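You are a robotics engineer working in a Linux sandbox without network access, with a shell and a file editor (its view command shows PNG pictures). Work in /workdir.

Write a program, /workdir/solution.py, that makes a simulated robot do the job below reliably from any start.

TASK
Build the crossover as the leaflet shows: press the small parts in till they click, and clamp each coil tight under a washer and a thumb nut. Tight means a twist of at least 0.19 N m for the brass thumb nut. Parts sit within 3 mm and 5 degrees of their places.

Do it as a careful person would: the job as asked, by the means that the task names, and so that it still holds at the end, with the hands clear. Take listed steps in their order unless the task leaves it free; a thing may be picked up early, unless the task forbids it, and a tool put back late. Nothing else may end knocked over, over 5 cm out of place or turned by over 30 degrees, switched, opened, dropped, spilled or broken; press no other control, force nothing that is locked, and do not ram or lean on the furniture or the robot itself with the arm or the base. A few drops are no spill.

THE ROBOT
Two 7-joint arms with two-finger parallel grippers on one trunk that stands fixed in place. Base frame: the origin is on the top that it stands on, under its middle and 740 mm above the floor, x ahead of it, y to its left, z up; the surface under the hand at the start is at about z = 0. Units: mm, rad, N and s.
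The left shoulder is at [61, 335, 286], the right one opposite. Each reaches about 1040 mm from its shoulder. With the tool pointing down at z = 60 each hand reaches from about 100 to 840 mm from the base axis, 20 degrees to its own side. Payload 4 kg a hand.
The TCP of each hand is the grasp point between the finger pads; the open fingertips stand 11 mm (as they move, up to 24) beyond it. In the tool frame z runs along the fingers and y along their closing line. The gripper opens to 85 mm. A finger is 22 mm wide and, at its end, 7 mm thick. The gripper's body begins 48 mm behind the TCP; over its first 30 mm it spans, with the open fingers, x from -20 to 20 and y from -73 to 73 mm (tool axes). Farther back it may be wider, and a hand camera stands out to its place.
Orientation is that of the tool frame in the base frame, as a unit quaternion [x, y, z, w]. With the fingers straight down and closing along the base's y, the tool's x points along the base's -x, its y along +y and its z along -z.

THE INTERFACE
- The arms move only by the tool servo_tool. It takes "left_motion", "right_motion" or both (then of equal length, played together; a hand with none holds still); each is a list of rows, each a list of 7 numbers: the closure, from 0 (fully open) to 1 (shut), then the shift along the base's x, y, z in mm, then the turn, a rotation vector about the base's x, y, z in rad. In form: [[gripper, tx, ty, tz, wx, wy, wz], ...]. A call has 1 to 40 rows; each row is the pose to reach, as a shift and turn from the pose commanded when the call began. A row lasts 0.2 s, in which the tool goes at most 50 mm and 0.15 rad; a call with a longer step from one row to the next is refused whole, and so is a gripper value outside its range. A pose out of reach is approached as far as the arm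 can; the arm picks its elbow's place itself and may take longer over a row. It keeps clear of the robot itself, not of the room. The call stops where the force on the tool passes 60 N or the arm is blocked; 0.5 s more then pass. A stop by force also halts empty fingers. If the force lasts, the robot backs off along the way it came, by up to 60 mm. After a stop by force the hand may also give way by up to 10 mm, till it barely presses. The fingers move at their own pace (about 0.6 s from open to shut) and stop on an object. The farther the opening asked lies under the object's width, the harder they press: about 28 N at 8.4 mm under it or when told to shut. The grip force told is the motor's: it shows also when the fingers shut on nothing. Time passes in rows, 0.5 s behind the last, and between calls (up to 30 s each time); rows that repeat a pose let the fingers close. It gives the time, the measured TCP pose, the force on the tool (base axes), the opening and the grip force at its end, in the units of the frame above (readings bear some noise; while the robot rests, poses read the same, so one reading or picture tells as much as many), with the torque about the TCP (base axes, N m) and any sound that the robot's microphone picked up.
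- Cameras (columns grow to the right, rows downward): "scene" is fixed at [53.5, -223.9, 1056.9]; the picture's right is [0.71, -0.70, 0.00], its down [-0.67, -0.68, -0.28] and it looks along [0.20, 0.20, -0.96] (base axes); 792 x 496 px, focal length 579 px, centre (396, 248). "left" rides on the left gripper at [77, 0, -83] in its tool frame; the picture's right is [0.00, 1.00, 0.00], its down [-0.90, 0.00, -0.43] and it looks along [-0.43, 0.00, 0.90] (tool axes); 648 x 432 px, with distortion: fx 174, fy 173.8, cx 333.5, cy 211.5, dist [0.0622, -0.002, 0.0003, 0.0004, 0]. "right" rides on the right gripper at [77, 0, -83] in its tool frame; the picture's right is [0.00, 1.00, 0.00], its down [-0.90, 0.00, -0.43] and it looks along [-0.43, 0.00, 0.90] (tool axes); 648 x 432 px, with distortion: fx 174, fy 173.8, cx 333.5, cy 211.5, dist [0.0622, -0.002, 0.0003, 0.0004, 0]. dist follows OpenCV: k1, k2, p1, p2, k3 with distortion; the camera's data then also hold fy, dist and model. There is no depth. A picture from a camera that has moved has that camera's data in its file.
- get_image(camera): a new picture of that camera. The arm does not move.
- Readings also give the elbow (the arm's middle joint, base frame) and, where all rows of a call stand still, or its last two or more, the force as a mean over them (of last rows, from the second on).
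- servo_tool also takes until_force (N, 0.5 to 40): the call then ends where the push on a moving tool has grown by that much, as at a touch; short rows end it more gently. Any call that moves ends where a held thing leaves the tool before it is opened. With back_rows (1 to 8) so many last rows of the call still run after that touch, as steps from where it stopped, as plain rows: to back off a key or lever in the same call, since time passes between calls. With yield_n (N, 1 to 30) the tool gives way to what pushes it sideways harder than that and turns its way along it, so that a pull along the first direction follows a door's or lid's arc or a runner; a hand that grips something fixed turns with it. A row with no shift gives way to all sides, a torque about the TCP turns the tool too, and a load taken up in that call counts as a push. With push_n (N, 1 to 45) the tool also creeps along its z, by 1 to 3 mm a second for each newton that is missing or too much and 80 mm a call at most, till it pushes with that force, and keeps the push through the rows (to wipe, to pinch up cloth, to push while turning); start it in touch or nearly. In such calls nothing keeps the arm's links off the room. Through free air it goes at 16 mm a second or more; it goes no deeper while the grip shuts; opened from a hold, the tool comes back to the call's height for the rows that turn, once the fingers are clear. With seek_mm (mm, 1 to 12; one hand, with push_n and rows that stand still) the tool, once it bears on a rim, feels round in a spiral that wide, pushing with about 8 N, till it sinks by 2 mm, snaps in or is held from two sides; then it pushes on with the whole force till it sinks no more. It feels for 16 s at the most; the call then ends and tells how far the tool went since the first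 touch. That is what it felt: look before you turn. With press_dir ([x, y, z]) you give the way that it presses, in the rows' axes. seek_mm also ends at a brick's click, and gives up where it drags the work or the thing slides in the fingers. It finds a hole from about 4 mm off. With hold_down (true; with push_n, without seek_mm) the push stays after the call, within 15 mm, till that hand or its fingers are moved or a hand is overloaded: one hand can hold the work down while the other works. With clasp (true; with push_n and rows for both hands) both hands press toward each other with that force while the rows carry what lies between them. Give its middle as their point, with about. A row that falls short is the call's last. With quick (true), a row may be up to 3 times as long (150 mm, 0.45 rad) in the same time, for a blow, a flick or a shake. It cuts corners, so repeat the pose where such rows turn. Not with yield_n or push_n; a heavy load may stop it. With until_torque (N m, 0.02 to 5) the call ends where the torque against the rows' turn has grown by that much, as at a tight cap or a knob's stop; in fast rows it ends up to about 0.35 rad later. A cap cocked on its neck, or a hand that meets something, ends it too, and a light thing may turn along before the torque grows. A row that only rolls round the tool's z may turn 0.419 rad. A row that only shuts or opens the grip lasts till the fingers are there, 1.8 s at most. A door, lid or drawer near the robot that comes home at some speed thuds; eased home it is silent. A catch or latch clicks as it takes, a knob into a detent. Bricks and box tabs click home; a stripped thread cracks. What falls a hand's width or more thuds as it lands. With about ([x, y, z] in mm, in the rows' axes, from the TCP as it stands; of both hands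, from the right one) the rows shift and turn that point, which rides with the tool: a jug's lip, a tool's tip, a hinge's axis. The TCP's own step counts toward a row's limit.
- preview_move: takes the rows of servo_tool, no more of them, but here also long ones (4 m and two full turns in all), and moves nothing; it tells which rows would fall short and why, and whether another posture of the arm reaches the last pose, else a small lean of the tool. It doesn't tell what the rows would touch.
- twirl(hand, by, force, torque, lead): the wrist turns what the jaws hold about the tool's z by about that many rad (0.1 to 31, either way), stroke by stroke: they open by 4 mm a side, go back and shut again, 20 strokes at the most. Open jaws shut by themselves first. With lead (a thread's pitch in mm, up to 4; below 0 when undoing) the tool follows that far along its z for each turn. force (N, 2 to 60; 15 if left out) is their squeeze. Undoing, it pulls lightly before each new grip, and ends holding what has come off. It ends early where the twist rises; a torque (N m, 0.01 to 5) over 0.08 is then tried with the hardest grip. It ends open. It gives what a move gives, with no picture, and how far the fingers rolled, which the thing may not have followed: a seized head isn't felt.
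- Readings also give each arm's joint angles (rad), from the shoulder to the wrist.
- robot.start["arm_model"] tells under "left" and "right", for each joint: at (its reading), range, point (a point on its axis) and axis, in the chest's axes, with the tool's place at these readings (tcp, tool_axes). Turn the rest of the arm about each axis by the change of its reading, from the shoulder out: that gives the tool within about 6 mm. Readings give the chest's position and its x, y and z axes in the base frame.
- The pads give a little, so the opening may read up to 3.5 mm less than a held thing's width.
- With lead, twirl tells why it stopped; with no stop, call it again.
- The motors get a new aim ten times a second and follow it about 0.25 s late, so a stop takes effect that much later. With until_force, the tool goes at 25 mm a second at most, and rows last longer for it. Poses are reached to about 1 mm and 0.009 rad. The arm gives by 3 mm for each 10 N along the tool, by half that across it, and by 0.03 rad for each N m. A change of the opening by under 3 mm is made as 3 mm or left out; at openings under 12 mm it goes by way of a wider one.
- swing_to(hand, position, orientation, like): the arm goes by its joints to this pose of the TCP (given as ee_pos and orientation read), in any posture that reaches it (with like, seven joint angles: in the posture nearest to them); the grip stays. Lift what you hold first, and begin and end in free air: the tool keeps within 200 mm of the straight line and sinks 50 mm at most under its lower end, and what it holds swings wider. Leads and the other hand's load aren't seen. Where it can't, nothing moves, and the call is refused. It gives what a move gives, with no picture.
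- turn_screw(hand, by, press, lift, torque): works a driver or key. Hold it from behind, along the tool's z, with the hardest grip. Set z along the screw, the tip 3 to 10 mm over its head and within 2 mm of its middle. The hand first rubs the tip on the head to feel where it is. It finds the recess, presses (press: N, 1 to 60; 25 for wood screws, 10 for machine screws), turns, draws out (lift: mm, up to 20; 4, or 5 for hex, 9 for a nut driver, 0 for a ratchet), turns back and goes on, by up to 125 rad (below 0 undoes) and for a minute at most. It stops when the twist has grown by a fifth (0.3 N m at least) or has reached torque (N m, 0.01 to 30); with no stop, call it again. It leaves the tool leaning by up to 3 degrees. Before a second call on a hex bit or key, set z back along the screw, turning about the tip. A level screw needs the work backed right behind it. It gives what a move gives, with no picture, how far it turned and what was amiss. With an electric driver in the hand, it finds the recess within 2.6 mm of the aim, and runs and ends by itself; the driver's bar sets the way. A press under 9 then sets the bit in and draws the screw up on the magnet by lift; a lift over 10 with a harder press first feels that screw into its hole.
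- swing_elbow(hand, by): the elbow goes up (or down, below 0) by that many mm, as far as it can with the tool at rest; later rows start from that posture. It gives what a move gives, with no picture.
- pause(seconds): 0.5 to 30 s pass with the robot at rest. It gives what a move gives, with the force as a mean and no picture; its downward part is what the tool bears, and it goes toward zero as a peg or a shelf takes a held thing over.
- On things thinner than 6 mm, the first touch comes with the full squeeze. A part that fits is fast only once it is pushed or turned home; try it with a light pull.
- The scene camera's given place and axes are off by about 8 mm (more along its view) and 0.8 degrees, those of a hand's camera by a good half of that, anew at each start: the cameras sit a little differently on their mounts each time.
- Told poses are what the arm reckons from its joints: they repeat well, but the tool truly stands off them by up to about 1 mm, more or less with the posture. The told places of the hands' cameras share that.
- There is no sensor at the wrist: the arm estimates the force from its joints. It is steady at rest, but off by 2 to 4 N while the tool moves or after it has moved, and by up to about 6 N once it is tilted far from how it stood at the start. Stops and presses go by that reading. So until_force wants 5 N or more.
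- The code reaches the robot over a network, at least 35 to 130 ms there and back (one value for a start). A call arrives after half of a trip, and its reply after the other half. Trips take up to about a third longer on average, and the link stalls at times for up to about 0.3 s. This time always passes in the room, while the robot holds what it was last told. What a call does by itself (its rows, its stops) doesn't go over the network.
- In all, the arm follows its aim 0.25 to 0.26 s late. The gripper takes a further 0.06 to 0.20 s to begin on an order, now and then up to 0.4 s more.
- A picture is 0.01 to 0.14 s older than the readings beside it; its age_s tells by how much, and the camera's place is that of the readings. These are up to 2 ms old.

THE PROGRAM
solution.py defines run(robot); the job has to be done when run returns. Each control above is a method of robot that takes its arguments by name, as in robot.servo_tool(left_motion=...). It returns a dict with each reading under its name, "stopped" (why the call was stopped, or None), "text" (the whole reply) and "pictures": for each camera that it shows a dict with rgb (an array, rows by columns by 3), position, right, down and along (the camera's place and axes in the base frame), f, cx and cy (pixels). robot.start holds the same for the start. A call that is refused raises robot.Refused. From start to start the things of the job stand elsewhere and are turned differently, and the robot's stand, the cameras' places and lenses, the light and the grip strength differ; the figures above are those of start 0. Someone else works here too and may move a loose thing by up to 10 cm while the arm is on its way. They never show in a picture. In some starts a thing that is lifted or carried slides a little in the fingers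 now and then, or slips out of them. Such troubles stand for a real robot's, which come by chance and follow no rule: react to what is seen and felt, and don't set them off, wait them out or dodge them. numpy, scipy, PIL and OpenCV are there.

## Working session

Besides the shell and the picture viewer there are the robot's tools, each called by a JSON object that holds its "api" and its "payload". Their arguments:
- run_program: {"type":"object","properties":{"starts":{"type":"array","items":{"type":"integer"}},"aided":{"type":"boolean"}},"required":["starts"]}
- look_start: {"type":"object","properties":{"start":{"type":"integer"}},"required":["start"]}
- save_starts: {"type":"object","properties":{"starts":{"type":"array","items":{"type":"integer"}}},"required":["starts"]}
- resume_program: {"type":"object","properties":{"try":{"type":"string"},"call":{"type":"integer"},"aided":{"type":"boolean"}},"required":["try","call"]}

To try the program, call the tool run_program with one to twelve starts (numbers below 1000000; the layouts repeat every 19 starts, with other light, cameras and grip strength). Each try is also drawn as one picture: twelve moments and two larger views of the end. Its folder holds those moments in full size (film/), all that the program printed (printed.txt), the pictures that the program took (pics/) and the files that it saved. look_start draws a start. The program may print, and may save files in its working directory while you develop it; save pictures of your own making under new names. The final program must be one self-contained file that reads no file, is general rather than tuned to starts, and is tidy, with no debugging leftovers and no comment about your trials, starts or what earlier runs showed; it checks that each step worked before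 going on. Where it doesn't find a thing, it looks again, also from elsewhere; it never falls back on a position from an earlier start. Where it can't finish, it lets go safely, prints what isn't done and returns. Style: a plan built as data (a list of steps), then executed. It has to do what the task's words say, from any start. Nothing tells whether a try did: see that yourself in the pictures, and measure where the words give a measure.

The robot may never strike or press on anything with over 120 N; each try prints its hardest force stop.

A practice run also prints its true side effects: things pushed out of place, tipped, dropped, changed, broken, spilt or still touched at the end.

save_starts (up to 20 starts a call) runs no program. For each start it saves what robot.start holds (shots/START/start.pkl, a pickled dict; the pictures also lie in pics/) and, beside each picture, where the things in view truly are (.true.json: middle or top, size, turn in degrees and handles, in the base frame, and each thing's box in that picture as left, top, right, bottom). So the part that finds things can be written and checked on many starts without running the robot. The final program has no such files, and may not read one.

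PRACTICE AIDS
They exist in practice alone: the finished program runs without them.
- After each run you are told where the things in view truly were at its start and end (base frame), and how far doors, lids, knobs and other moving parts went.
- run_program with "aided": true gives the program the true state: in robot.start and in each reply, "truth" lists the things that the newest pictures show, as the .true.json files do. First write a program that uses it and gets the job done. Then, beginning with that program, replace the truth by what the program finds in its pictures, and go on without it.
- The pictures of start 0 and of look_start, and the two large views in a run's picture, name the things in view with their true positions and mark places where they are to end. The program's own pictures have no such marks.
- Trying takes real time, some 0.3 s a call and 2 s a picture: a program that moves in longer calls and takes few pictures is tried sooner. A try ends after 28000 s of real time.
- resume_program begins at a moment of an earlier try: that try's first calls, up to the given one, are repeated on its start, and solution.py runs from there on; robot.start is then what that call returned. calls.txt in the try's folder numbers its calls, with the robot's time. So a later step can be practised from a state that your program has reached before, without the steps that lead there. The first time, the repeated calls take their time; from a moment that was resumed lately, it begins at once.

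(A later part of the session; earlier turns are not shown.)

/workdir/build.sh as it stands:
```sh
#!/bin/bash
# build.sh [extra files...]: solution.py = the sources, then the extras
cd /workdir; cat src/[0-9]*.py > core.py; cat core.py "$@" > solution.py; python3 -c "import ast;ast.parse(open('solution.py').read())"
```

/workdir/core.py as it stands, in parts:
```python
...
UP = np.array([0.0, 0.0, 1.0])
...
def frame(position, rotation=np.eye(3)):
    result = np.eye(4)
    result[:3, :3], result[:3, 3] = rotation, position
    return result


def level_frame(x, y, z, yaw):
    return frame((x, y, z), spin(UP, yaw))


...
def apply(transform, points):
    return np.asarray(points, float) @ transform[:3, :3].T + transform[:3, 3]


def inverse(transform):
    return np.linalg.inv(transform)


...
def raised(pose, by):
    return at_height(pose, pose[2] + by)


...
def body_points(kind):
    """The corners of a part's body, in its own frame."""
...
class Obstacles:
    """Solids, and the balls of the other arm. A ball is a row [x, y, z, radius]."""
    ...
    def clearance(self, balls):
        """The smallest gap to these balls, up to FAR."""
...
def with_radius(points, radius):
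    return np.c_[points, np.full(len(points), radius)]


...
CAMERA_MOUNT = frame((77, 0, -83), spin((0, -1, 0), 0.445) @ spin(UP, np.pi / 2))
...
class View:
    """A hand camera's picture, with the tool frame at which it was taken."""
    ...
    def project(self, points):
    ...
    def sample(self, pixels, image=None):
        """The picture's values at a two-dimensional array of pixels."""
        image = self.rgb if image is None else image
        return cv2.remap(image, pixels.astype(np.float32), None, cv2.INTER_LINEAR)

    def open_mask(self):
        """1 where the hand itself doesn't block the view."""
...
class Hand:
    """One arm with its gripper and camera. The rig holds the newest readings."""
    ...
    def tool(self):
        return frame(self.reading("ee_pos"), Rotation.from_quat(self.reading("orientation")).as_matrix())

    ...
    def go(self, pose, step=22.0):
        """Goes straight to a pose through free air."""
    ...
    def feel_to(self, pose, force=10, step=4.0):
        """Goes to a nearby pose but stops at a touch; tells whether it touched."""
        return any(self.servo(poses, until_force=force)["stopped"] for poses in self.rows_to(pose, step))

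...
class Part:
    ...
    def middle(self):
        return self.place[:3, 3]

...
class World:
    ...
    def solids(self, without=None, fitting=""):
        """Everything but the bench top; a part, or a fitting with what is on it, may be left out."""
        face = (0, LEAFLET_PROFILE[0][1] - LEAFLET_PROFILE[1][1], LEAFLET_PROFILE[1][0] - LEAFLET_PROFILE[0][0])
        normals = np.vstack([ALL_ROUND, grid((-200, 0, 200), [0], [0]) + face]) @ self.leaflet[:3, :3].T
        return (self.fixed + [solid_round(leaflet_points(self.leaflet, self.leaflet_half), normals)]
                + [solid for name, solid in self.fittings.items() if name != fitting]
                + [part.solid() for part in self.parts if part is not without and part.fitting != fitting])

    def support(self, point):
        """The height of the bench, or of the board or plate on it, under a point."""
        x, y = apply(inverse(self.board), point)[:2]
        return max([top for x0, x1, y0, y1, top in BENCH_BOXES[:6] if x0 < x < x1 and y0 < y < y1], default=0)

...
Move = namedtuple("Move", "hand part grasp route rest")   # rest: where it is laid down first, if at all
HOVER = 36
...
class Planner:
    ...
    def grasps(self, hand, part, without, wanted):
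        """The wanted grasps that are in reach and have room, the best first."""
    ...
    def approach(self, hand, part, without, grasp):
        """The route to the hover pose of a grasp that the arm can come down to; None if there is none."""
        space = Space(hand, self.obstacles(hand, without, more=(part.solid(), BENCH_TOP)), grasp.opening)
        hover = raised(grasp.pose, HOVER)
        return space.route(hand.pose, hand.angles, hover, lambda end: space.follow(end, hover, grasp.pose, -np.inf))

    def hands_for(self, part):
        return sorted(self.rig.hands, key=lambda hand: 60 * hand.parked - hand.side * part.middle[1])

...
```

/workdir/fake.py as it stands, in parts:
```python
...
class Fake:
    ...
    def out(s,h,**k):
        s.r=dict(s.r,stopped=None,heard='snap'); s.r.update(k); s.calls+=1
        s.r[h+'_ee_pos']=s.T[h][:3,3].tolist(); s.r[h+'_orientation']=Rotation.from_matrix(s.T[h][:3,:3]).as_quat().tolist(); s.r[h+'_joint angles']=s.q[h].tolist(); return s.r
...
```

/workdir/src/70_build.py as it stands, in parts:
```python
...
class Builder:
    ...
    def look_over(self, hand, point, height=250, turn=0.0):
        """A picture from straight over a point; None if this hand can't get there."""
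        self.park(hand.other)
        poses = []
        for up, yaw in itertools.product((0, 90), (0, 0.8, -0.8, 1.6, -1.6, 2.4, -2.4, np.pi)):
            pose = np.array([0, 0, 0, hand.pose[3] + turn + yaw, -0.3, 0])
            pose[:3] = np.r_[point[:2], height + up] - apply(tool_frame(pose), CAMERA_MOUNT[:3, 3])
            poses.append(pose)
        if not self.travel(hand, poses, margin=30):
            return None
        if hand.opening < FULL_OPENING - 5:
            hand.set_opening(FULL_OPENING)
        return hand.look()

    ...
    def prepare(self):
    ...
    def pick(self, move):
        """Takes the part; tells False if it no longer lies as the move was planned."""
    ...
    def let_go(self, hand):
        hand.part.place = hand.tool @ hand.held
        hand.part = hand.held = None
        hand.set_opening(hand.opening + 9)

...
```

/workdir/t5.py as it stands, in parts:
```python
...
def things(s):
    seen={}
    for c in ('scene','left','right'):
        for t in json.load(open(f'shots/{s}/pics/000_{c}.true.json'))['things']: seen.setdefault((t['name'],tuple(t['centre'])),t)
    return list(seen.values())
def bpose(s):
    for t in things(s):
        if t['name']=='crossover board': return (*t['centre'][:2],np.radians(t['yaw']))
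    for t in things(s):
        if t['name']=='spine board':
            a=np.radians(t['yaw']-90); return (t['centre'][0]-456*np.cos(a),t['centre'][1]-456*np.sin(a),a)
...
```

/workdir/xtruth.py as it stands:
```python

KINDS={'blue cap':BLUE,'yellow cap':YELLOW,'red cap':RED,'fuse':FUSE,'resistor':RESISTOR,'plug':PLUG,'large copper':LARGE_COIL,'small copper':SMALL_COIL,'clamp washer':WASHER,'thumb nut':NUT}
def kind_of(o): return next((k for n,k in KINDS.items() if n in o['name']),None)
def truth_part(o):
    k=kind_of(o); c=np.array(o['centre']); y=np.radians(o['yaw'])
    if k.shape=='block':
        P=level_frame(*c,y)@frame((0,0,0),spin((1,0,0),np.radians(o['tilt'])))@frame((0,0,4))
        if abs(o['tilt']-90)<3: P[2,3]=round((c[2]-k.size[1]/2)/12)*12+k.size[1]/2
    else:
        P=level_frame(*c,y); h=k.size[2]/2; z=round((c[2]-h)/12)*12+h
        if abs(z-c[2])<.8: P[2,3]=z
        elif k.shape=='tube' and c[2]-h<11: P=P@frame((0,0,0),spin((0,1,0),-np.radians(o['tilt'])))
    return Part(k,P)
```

View /workdir/v/a.png

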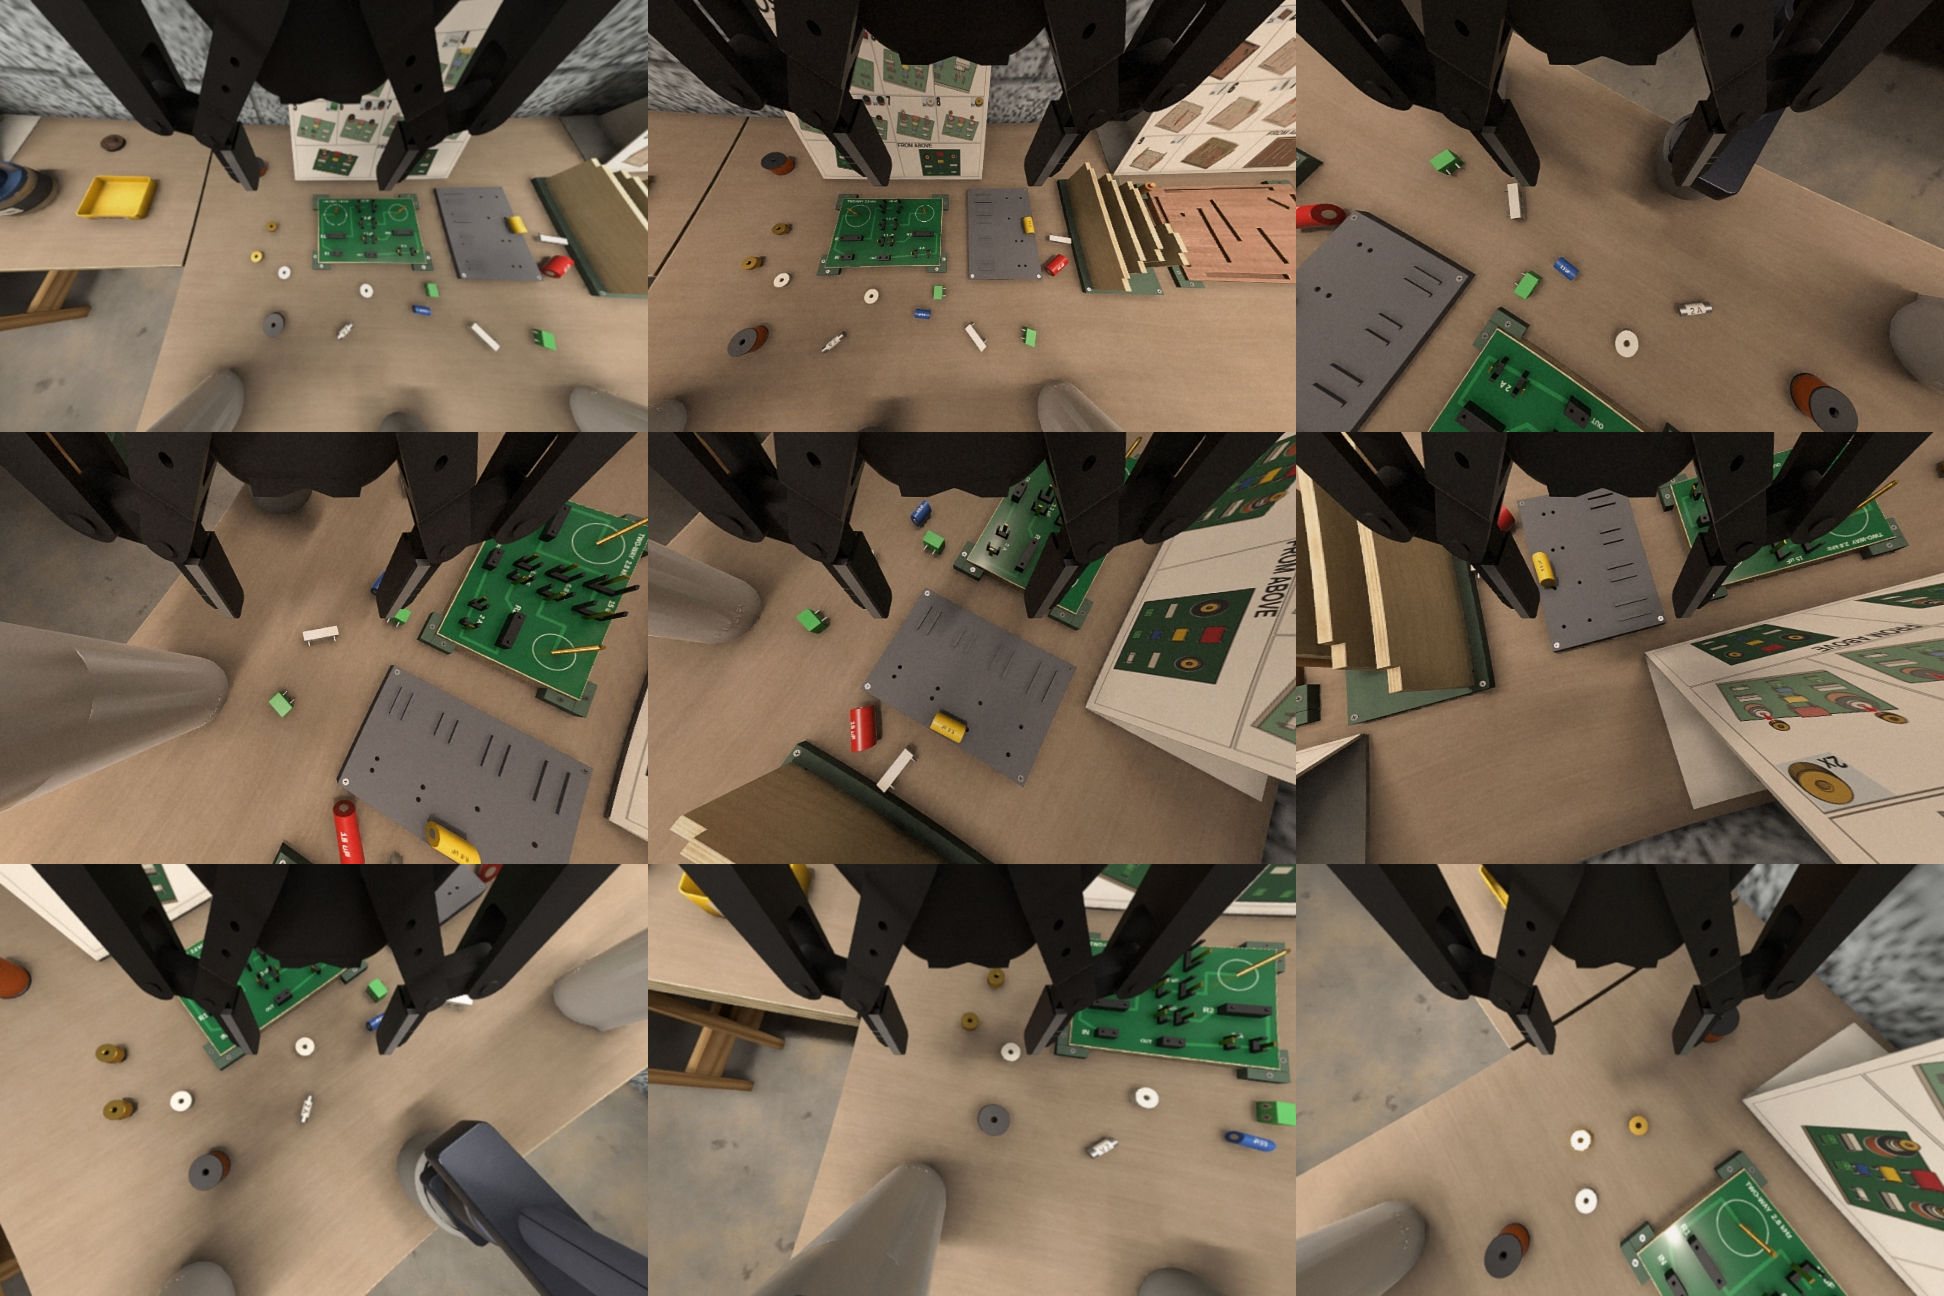

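View /workdir/v/b.png

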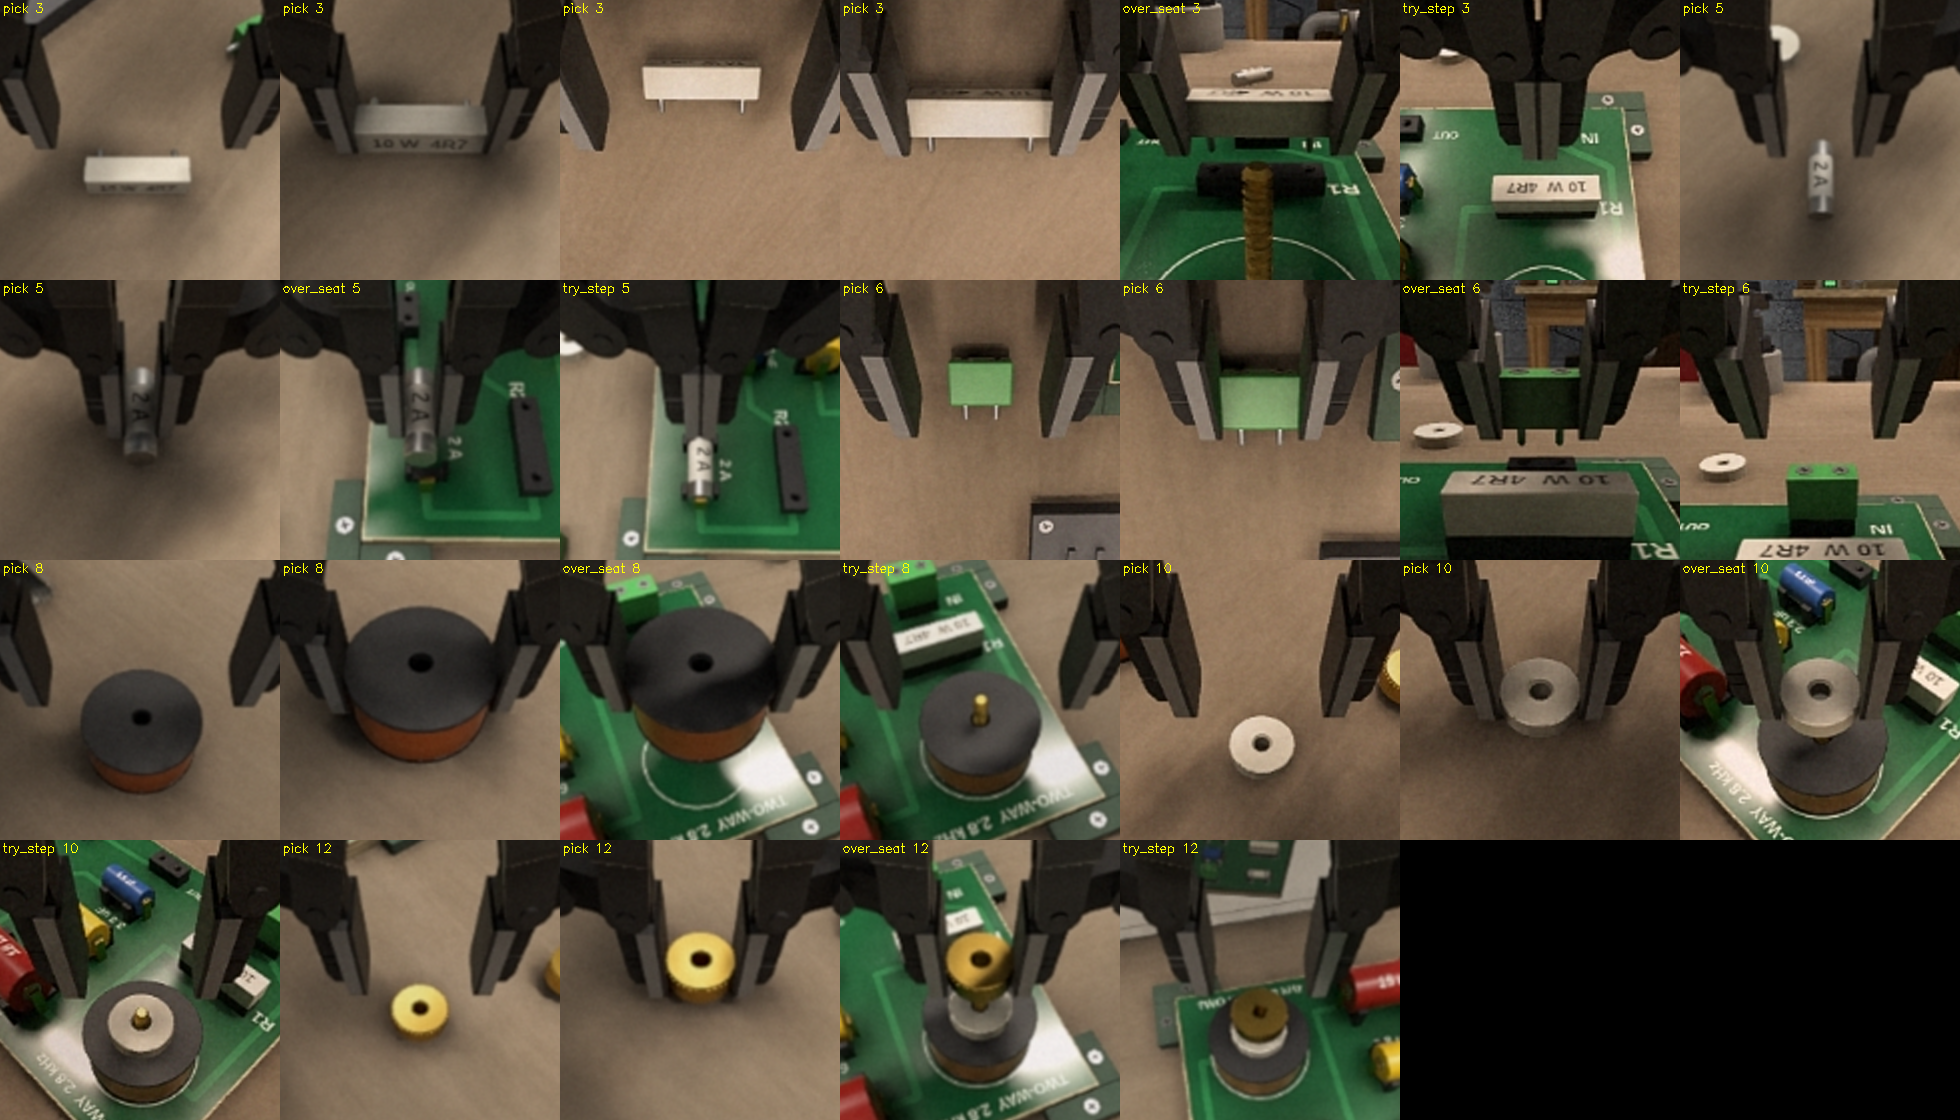

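```bash
cd /workdir && cat fake.py && cat t5.py | head -30
```

```text
"""Kinematic stand-in for the robot, to try the planner on all layouts."""
import sys,time,io,contextlib,pickle,numpy as np,core
from core import *
with contextlib.redirect_stdout(io.StringIO()):
    from t5 import things,bpose
np.set_printoptions(suppress=True,linewidth=160,precision=2)
exec(open('/workdir/xtruth.py').read())
class Fake:
    class Refused(Exception): pass
    def __init__(s,n):
        s.start=pickle.load(open(f'shots/{n}/start.pkl','rb')); s.r={k:v for k,v in s.start.items() if k!='pictures'}
        s.ch={h:Chain(s.start,h) for h in('left','right')}; s.q={h:np.array(s.start[h+'_joint angles']) for h in s.ch}; s.t=0; s.calls=0; s.pics=0
        s.T={h:frame(s.r[h+'_ee_pos'],Rotation.from_quat(s.r[h+'_orientation']).as_matrix()) for h in s.ch}; s.width=None
    def out(s,h,**k):
        s.r=dict(s.r,stopped=None,heard='snap'); s.r.update(k); s.calls+=1
        s.r[h+'_ee_pos']=s.T[h][:3,3].tolist(); s.r[h+'_orientation']=Rotation.from_matrix(s.T[h][:3,:3]).as_quat().tolist(); s.r[h+'_joint angles']=s.q[h].tolist(); return s.r
    def servo_tool(s,left_motion=None,right_motion=None,**k):
        h='left' if left_motion else 'right'; rows=left_motion or right_motion; T0=s.T[h].copy(); assert len(rows)<=40
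        c=s.ch[h]; lo,hi=c.low,c.high; c.allows=lambda q:(q>lo).all() and (q<hi).all()
        for r in rows:
            T=frame(T0[:3,3]+r[1:4],cv2.Rodrigues(np.array(r[4:]))[0]@T0[:3,:3])
            assert np.linalg.norm(T[:3,3]-s.T[h][:3,3])<=50 and np.linalg.norm(turn_between(T[:3,:3],s.T[h][:3,:3]))<=.15
            q=c.reach(s.q[h],T)
            if q is None: print('   UNREACHABLE',h,tool_pose(T),s.q[h]); break
            s.q[h],s.T[h]=q,T; s.t+=.2
        c.low,c.high=lo,hi; s.t+=.5
        w=85*(1-rows[-1][0])
        if w>1: s.width=None
        s.r[h+'_grip_width']=s.width if w<1 and s.width else w
        return s.out(h)
    def swing_to(s,hand,position,orientation,like):
        s.t+=.7+np.abs(np.array(like)-s.q[hand]).max()/.345
        s.q[hand]=np.array(like); s.T[hand]=frame(position,Rotation.from_quat(orientation).as_matrix())
        assert np.linalg.norm(s.ch[hand].forward(s.q[hand])[0][:3,3]-position)<3
        return s.out(hand)
    def twirl(s,hand,**k): return s.out(hand,stopped='twist')
def trial(n,seed=0,verbose=True):
    rng=np.random.default_rng(seed); rob=Fake(n); bp=bpose(n); B=level_frame(bp[0],bp[1],0,bp[2]); TH=things(n)
    def look(h): rob.pics+=1; return type('V',(),{})()
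    core.Hand.look=look; core.find_board=lambda v:B; core.calibrate=lambda v,b:(CAMERA_MOUNT,B)
    lf=[o for o in TH if o['name']=='leaflet' and abs(apply(inverse(B),o['centre'])[0])<200]
    core.find_leaflet=lambda w,v: level_frame(*lf[0]['centre'][:2],0,np.radians(lf[0]['yaw'])) if lf else B@frame((0,240,0))
    parts=[truth_part(o) for o in TH if kind_of(o)]
    def upd(w,v):
        if not w.parts:
            w.parts=parts
            if seed:
                for p in parts:
                    for _ in range(50):
                        a=rng.uniform(0,6.28); q=p.middle+rng.uniform(20,100)*level(a); P=resting_place(p.kind,q[0],q[1],rng.uniform(0,6.28))
                        pts=with_radius(apply(P,outer_points(p.kind)),0); pts[:,2]=np.maximum(pts[:,2],5)
                        l=apply(inverse(B),q)
                        if Obstacles(w.solids(p)).clearance(pts)>8 and q[0]>60 and -420<l[0]<430 and l[1]>-400: p.place=P; break
    core.update_parts=upd; core.measure_part=lambda w,p,v:True; core.measure_held=lambda h,v,first=False:h.held; core.is_seated=lambda p,v:True
    b=Builder(rob); t0=time.time(); b.prepare(); notes=[f'prep {time.time()-t0:.0f}s/{rob.pics}p']
    ch=b.planner.choose
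    def choose(step):
        t=time.time()
        try: m=ch(step)
        except Trouble as e:
            pickle.dump((b.rig.readings,b.world,step,[{k:v for k,v in vars(h).items() if k!='rig'} for h in b.rig.hands]),open(f'v/fail_{n}_{seed}_{step.kind.name[:4]}.pkl','wb')); raise KeyError(f'{time.time()-t:.0f}s')
        rob.width=m.grasp.width
        notes.append(f"{'' if m.rest is None else '*'}{m.hand.name[0]}:{step.kind.name.split()[0][:4]}"+(f"(t{m.grasp.pose[4]:.1f} r{m.grasp.rank:.1f})" if m.grasp.rank<2.5 else '')+(f'[{time.time()-t:.0f}s]' if time.time()-t>3 else '')); return m
    b.planner.choose=choose
    so=core.Hand.set_opening
    def seto(h,o):
        if o==0: rob.width=b_last[0]
        so(h,o)
    b_last=[0]; pk=b.pick
    def pick(m): b_last[0]=m.grasp.width; return pk(m)
    b.pick=pick; core.Hand.set_opening=seto; core.ATTEMPTS=5; bad=0
    for step in PLAN:
        if not b.world.loose(step.kind): notes.append('none'); continue
        try: b.do(step)
        except (Trouble,KeyError) as t: notes.append(f'FAIL {t} {step.kind.name} {[p.middle for p in b.world.loose(step.kind)]}'); bad+=1; break
    b.stand_clear(); core.Hand.set_opening=so
    print(n,seed,f'{time.time()-t0:.0f}s sim {rob.t:.0f} calls {rob.calls} pics {rob.pics}',' '.join(notes),flush=True); return bad
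if __name__=='__main__':
    seed=int(sys.argv[1])
    for n in sys.argv[2:]:
        try: trial(int(n),seed)
        except Trouble as e: print(n,'CRASH',e)
from cam0 import *
import json
from scipy.optimize import least_squares
def things(s):
    seen={}
    for c in ('scene','left','right'):
        for t in json.load(open(f'shots/{s}/pics/000_{c}.true.json'))['things']: seen.setdefault((t['name'],tuple(t['centre'])),t)
    return list(seen.values())
def bpose(s):
    for t in things(s):
        if t['name']=='crossover board': return (*t['centre'][:2],np.radians(t['yaw']))
    for t in things(s):
        if t['name']=='spine board':
            a=np.radians(t['yaw']-90); return (t['centre'][0]-456*np.cos(a),t['centre'][1]-456*np.sin(a),a)
def scam(s):
    p=pickle.load(open(f'shots/{s}/start.pkl','rb'))['pictures']['scene']
    T=[t for t in json.load(open(f'shots/{s}/pics/000_scene.true.json'))['things'] if t['size'][0]<60 and 'box' in t]
    P=np.array([t['centre'] for t in T]);U=np.array([[(t['box'][0]+t['box'][2])/2,(t['box'][1]+t['box'][3])/2] for t in T])-.5
    r=least_squares(lambda x:np.r_[(Cam(p,x).proj(P)-U).ravel()/.5,x/np.array([8,8,15,.015,.015,.015])],np.zeros(6),loss='soft_l1')
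    return Cam(p,r.x)
if __name__=='__main__':
    cams={s:scam(s) for s in range(19)}; poses={s:bpose(s) for s in range(19)}
    pickle.dump((cams,poses),open('scams.pkl','wb'))
    print({s:np.round(poses[s],2).tolist() for s in poses})
    def grid(im,x0,y1,res,step):
        H,W=im.shape[:2]
        for x in range(int(np.ceil(x0/step))*step,int(x0+W*res),step):
            cv2.putText(im,str(x),(int((x-x0)/res)-10,12),0,0.4,(0,255,255),1)
            for y in range(int(np.ceil((y1-H*res)/step))*step,y1,step):
                cv2.circle(im,(int((x-x0)/res),int((y1-y)/res)),1,(0,0,255),-1)
```

```bash
cd /workdir && cat > t10.py <<'E'
from fake import *
import re
def cover(n):
    rob=Fake(n); bp=bpose(n); B=level_frame(bp[0],bp[1],0,bp[2]); TH=things(n); seen=[]
    def look(h):
        p=dict(rob.start['pictures'][h.name]); C=h.tool@CAMERA_MOUNT
        p.update(right=C[:3,0],down=C[:3,1],along=C[:3,2]); return View(p,h.tool[:3,3],h.opening,CAMERA_MOUNT)
    core.Hand.look=look; core.find_board=lambda v:B; core.calibrate=lambda v,b:(CAMERA_MOUNT,B)
    lf=[o for o in TH if o['name']=='leaflet' and abs(apply(inverse(B),o['centre'])[0])<200]
    core.find_leaflet=lambda w,v: level_frame(*lf[0]['centre'][:2],0,np.radians(lf[0]['yaw'])) if lf else B@frame((0,240,0))
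    core.update_parts=lambda w,v: seen.extend(v)
    b=Builder(rob); b.prepare(); parts=[truth_part(o) for o in TH if kind_of(o)]
    S=b.world.solids(); out=[]
    for p in parts:
        c=0; best=99
        for v in seen:
            px=v.project(apply(p.place,body_points(p.kind)))
            if not v.sample(px[None],v.open_mask()).all(): continue
            line=np.linspace(p.middle+UP*10,v.eye,40)
            if Obstacles(S).clearance(with_radius(line,0))<3: continue
            d=v.eye-p.middle; a=np.degrees(np.arccos(d[2]/np.linalg.norm(d))); best=min(best,a); c+=a<50
        if c<2 or best>35: out.append((p.kind.name[:7],apply(inverse(B),p.middle)[:2].round().tolist(),int(c),round(best)))
    print(n,len(seen),len(parts),f'{rob.t:.0f}s',out,flush=True)
for n in sys.argv[1:]: cover(int(n))
E
sed -i 's/pose = np.array(\[0, 0, 0, hand.pose\[3\] + turn + yaw, -0.3, 0\])/pose = np.array([0, 0, 0, hand.pose[3] + turn + yaw, -0.1, 0])/' src/70_build.py && ./build.sh && (python3 t10.py 0 1 2 3 4 5 6 7 8 9 > v/c1.txt & python3 t10.py 10 11 12 13 14 15 16 17 18 > v/c2.txt; wait; cat v/c1.txt v/c2.txt)
```

```text
0 8 14 102s [('thumb n', [-164.0, 95.0], 1, 31), ('yellow ', [380.0, -125.0], 1, 32), ('blue ca', [326.0, 153.0], 1, 9)]
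1 8 14 99s []
2 8 14 131s [('large c', [-193.0, 39.0], 1, 23), ('small c', [-318.0, 173.0], 1, 7), ('red cap', [143.0, 5.0], 2, 45), ('resisto', [358.0, 183.0], 1, 16)]
3 7 14 121s [('large c', [-323.0, 159.0], 1, 8), ('washer', [53.0, 121.0], 1, 47), ('thumb n', [-188.0, -191.0], 1, 29), ('red cap', [155.0, 91.0], 1, 34), ('fuse', [-111.0, 118.0], 2, 37)]
4 8 14 99s [('red cap', [346.0, 153.0], 1, 14), ('blue ca', [302.0, 183.0], 1, 4), ('termina', [412.0, 174.0], 1, 27)]
5 8 13 116s [('red cap', [17.0, -132.0], 1, 28), ('fuse', [338.0, -35.0], 1, 15), ('termina', [396.0, -90.0], 1, 30)]
6 8 14 102s [('red cap', [390.0, 80.0], 1, 30)]
7 8 14 107s [('red cap', [375.0, 40.0], 1, 33), ('termina', [395.0, 187.0], 1, 24)]
8 7 14 126s [('large c', [-45.0, -246.0], 1, 5), ('red cap', [408.0, 68.0], 1, 33), ('resisto', [186.0, 139.0], 1, 24), ('termina', [382.0, -89.0], 1, 28)]
9 7 14 108s [('small c', [-293.0, -119.0], 1, 25), ('thumb n', [-349.0, 131.0], 1, 16), ('fuse', [144.0, 129.0], 1, 39)]
10 7 14 107s [('resisto', [386.0, 13.0], 1, 24)]
11 7 13 111s [('large c', [-254.0, -89.0], 1, 19), ('small c', [-389.0, 89.0], 1, 28), ('thumb n', [-249.0, 13.0], 1, 9)]
12 7 13 127s [('red cap', [323.0, 174.0], 1, 8), ('resisto', [171.0, 113.0], 1, 34)]
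13 7 14 123s [('yellow ', [402.0, 100.0], 1, 29), ('resisto', [-63.0, 127.0], 1, 46)]
14 8 14 117s [('washer', [-338.0, -180.0], 1, 18), ('thumb n', [-166.0, 81.0], 1, 31), ('termina', [312.0, 266.0], 1, 22)]
15 8 14 125s [('large c', [-215.0, -30.0], 1, 16), ('resisto', [170.0, 93.0], 1, 32), ('termina', [355.0, 207.0], 1, 17)]
16 7 14 119s [('thumb n', [-295.0, -214.0], 1, 9), ('yellow ', [384.0, 13.0], 1, 24)]
17 7 14 109s [('washer', [-170.0, -63.0], 1, 26), ('red cap', [351.0, -140.0], 1, 25), ('resisto', [174.0, 70.0], 1, 29)]
18 8 13 102s [('blue ca', [346.0, 173.0], 1, 13), ('termina', [398.0, 179.0], 1, 24)]
```

```bash
cd /workdir && sed -i 's/^SURVEY_POINTS = .*/SURVEY_POINTS = [(-60, -230), (-260, -200), (-280, -10), (-290, 170), (-100, 50)]/' src/70_build.py && cat > x8.py <<'E'

def _run(robot):
    b = Builder(robot); b.prepare()
    rng = np.random.default_rng(int(abs(robot.start['left_ee_pos'][0] * 77 + robot.start['right_ee_pos'][1] * 13)))
    parts = sorted(b.world.parts, key=lambda p: rng.random() - 0.35 * (b.world.support(p.middle) > 0))[:4]
    for part in sorted(parts, key=lambda p: -p.middle[1]):
        try:
            for hand in b.planner.hands_for(part):
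                found = next(((g, r) for g in b.planner.grasps(hand, part, part, lambda held: True)[:3] for r in [b.planner.approach(hand, part, part, g)] if r), None)
                if found: break
            if not found: continue
            g, r = found
            if b.pick(Move(hand, part, g, r, None)):
                hand.feel_to(raised(hand.pose, -HOVER), force=8); b.let_go(hand); hand.go(raised(hand.pose, HOVER), 12.0)
        except Trouble as t:
            print('trouble', t); break
E
sed -i 's/^def run(robot):\n    t0/&/' xlog.py && ./build.sh xtruth.py xlog.py xaid.py x8.py
```

```text
(no output)
```

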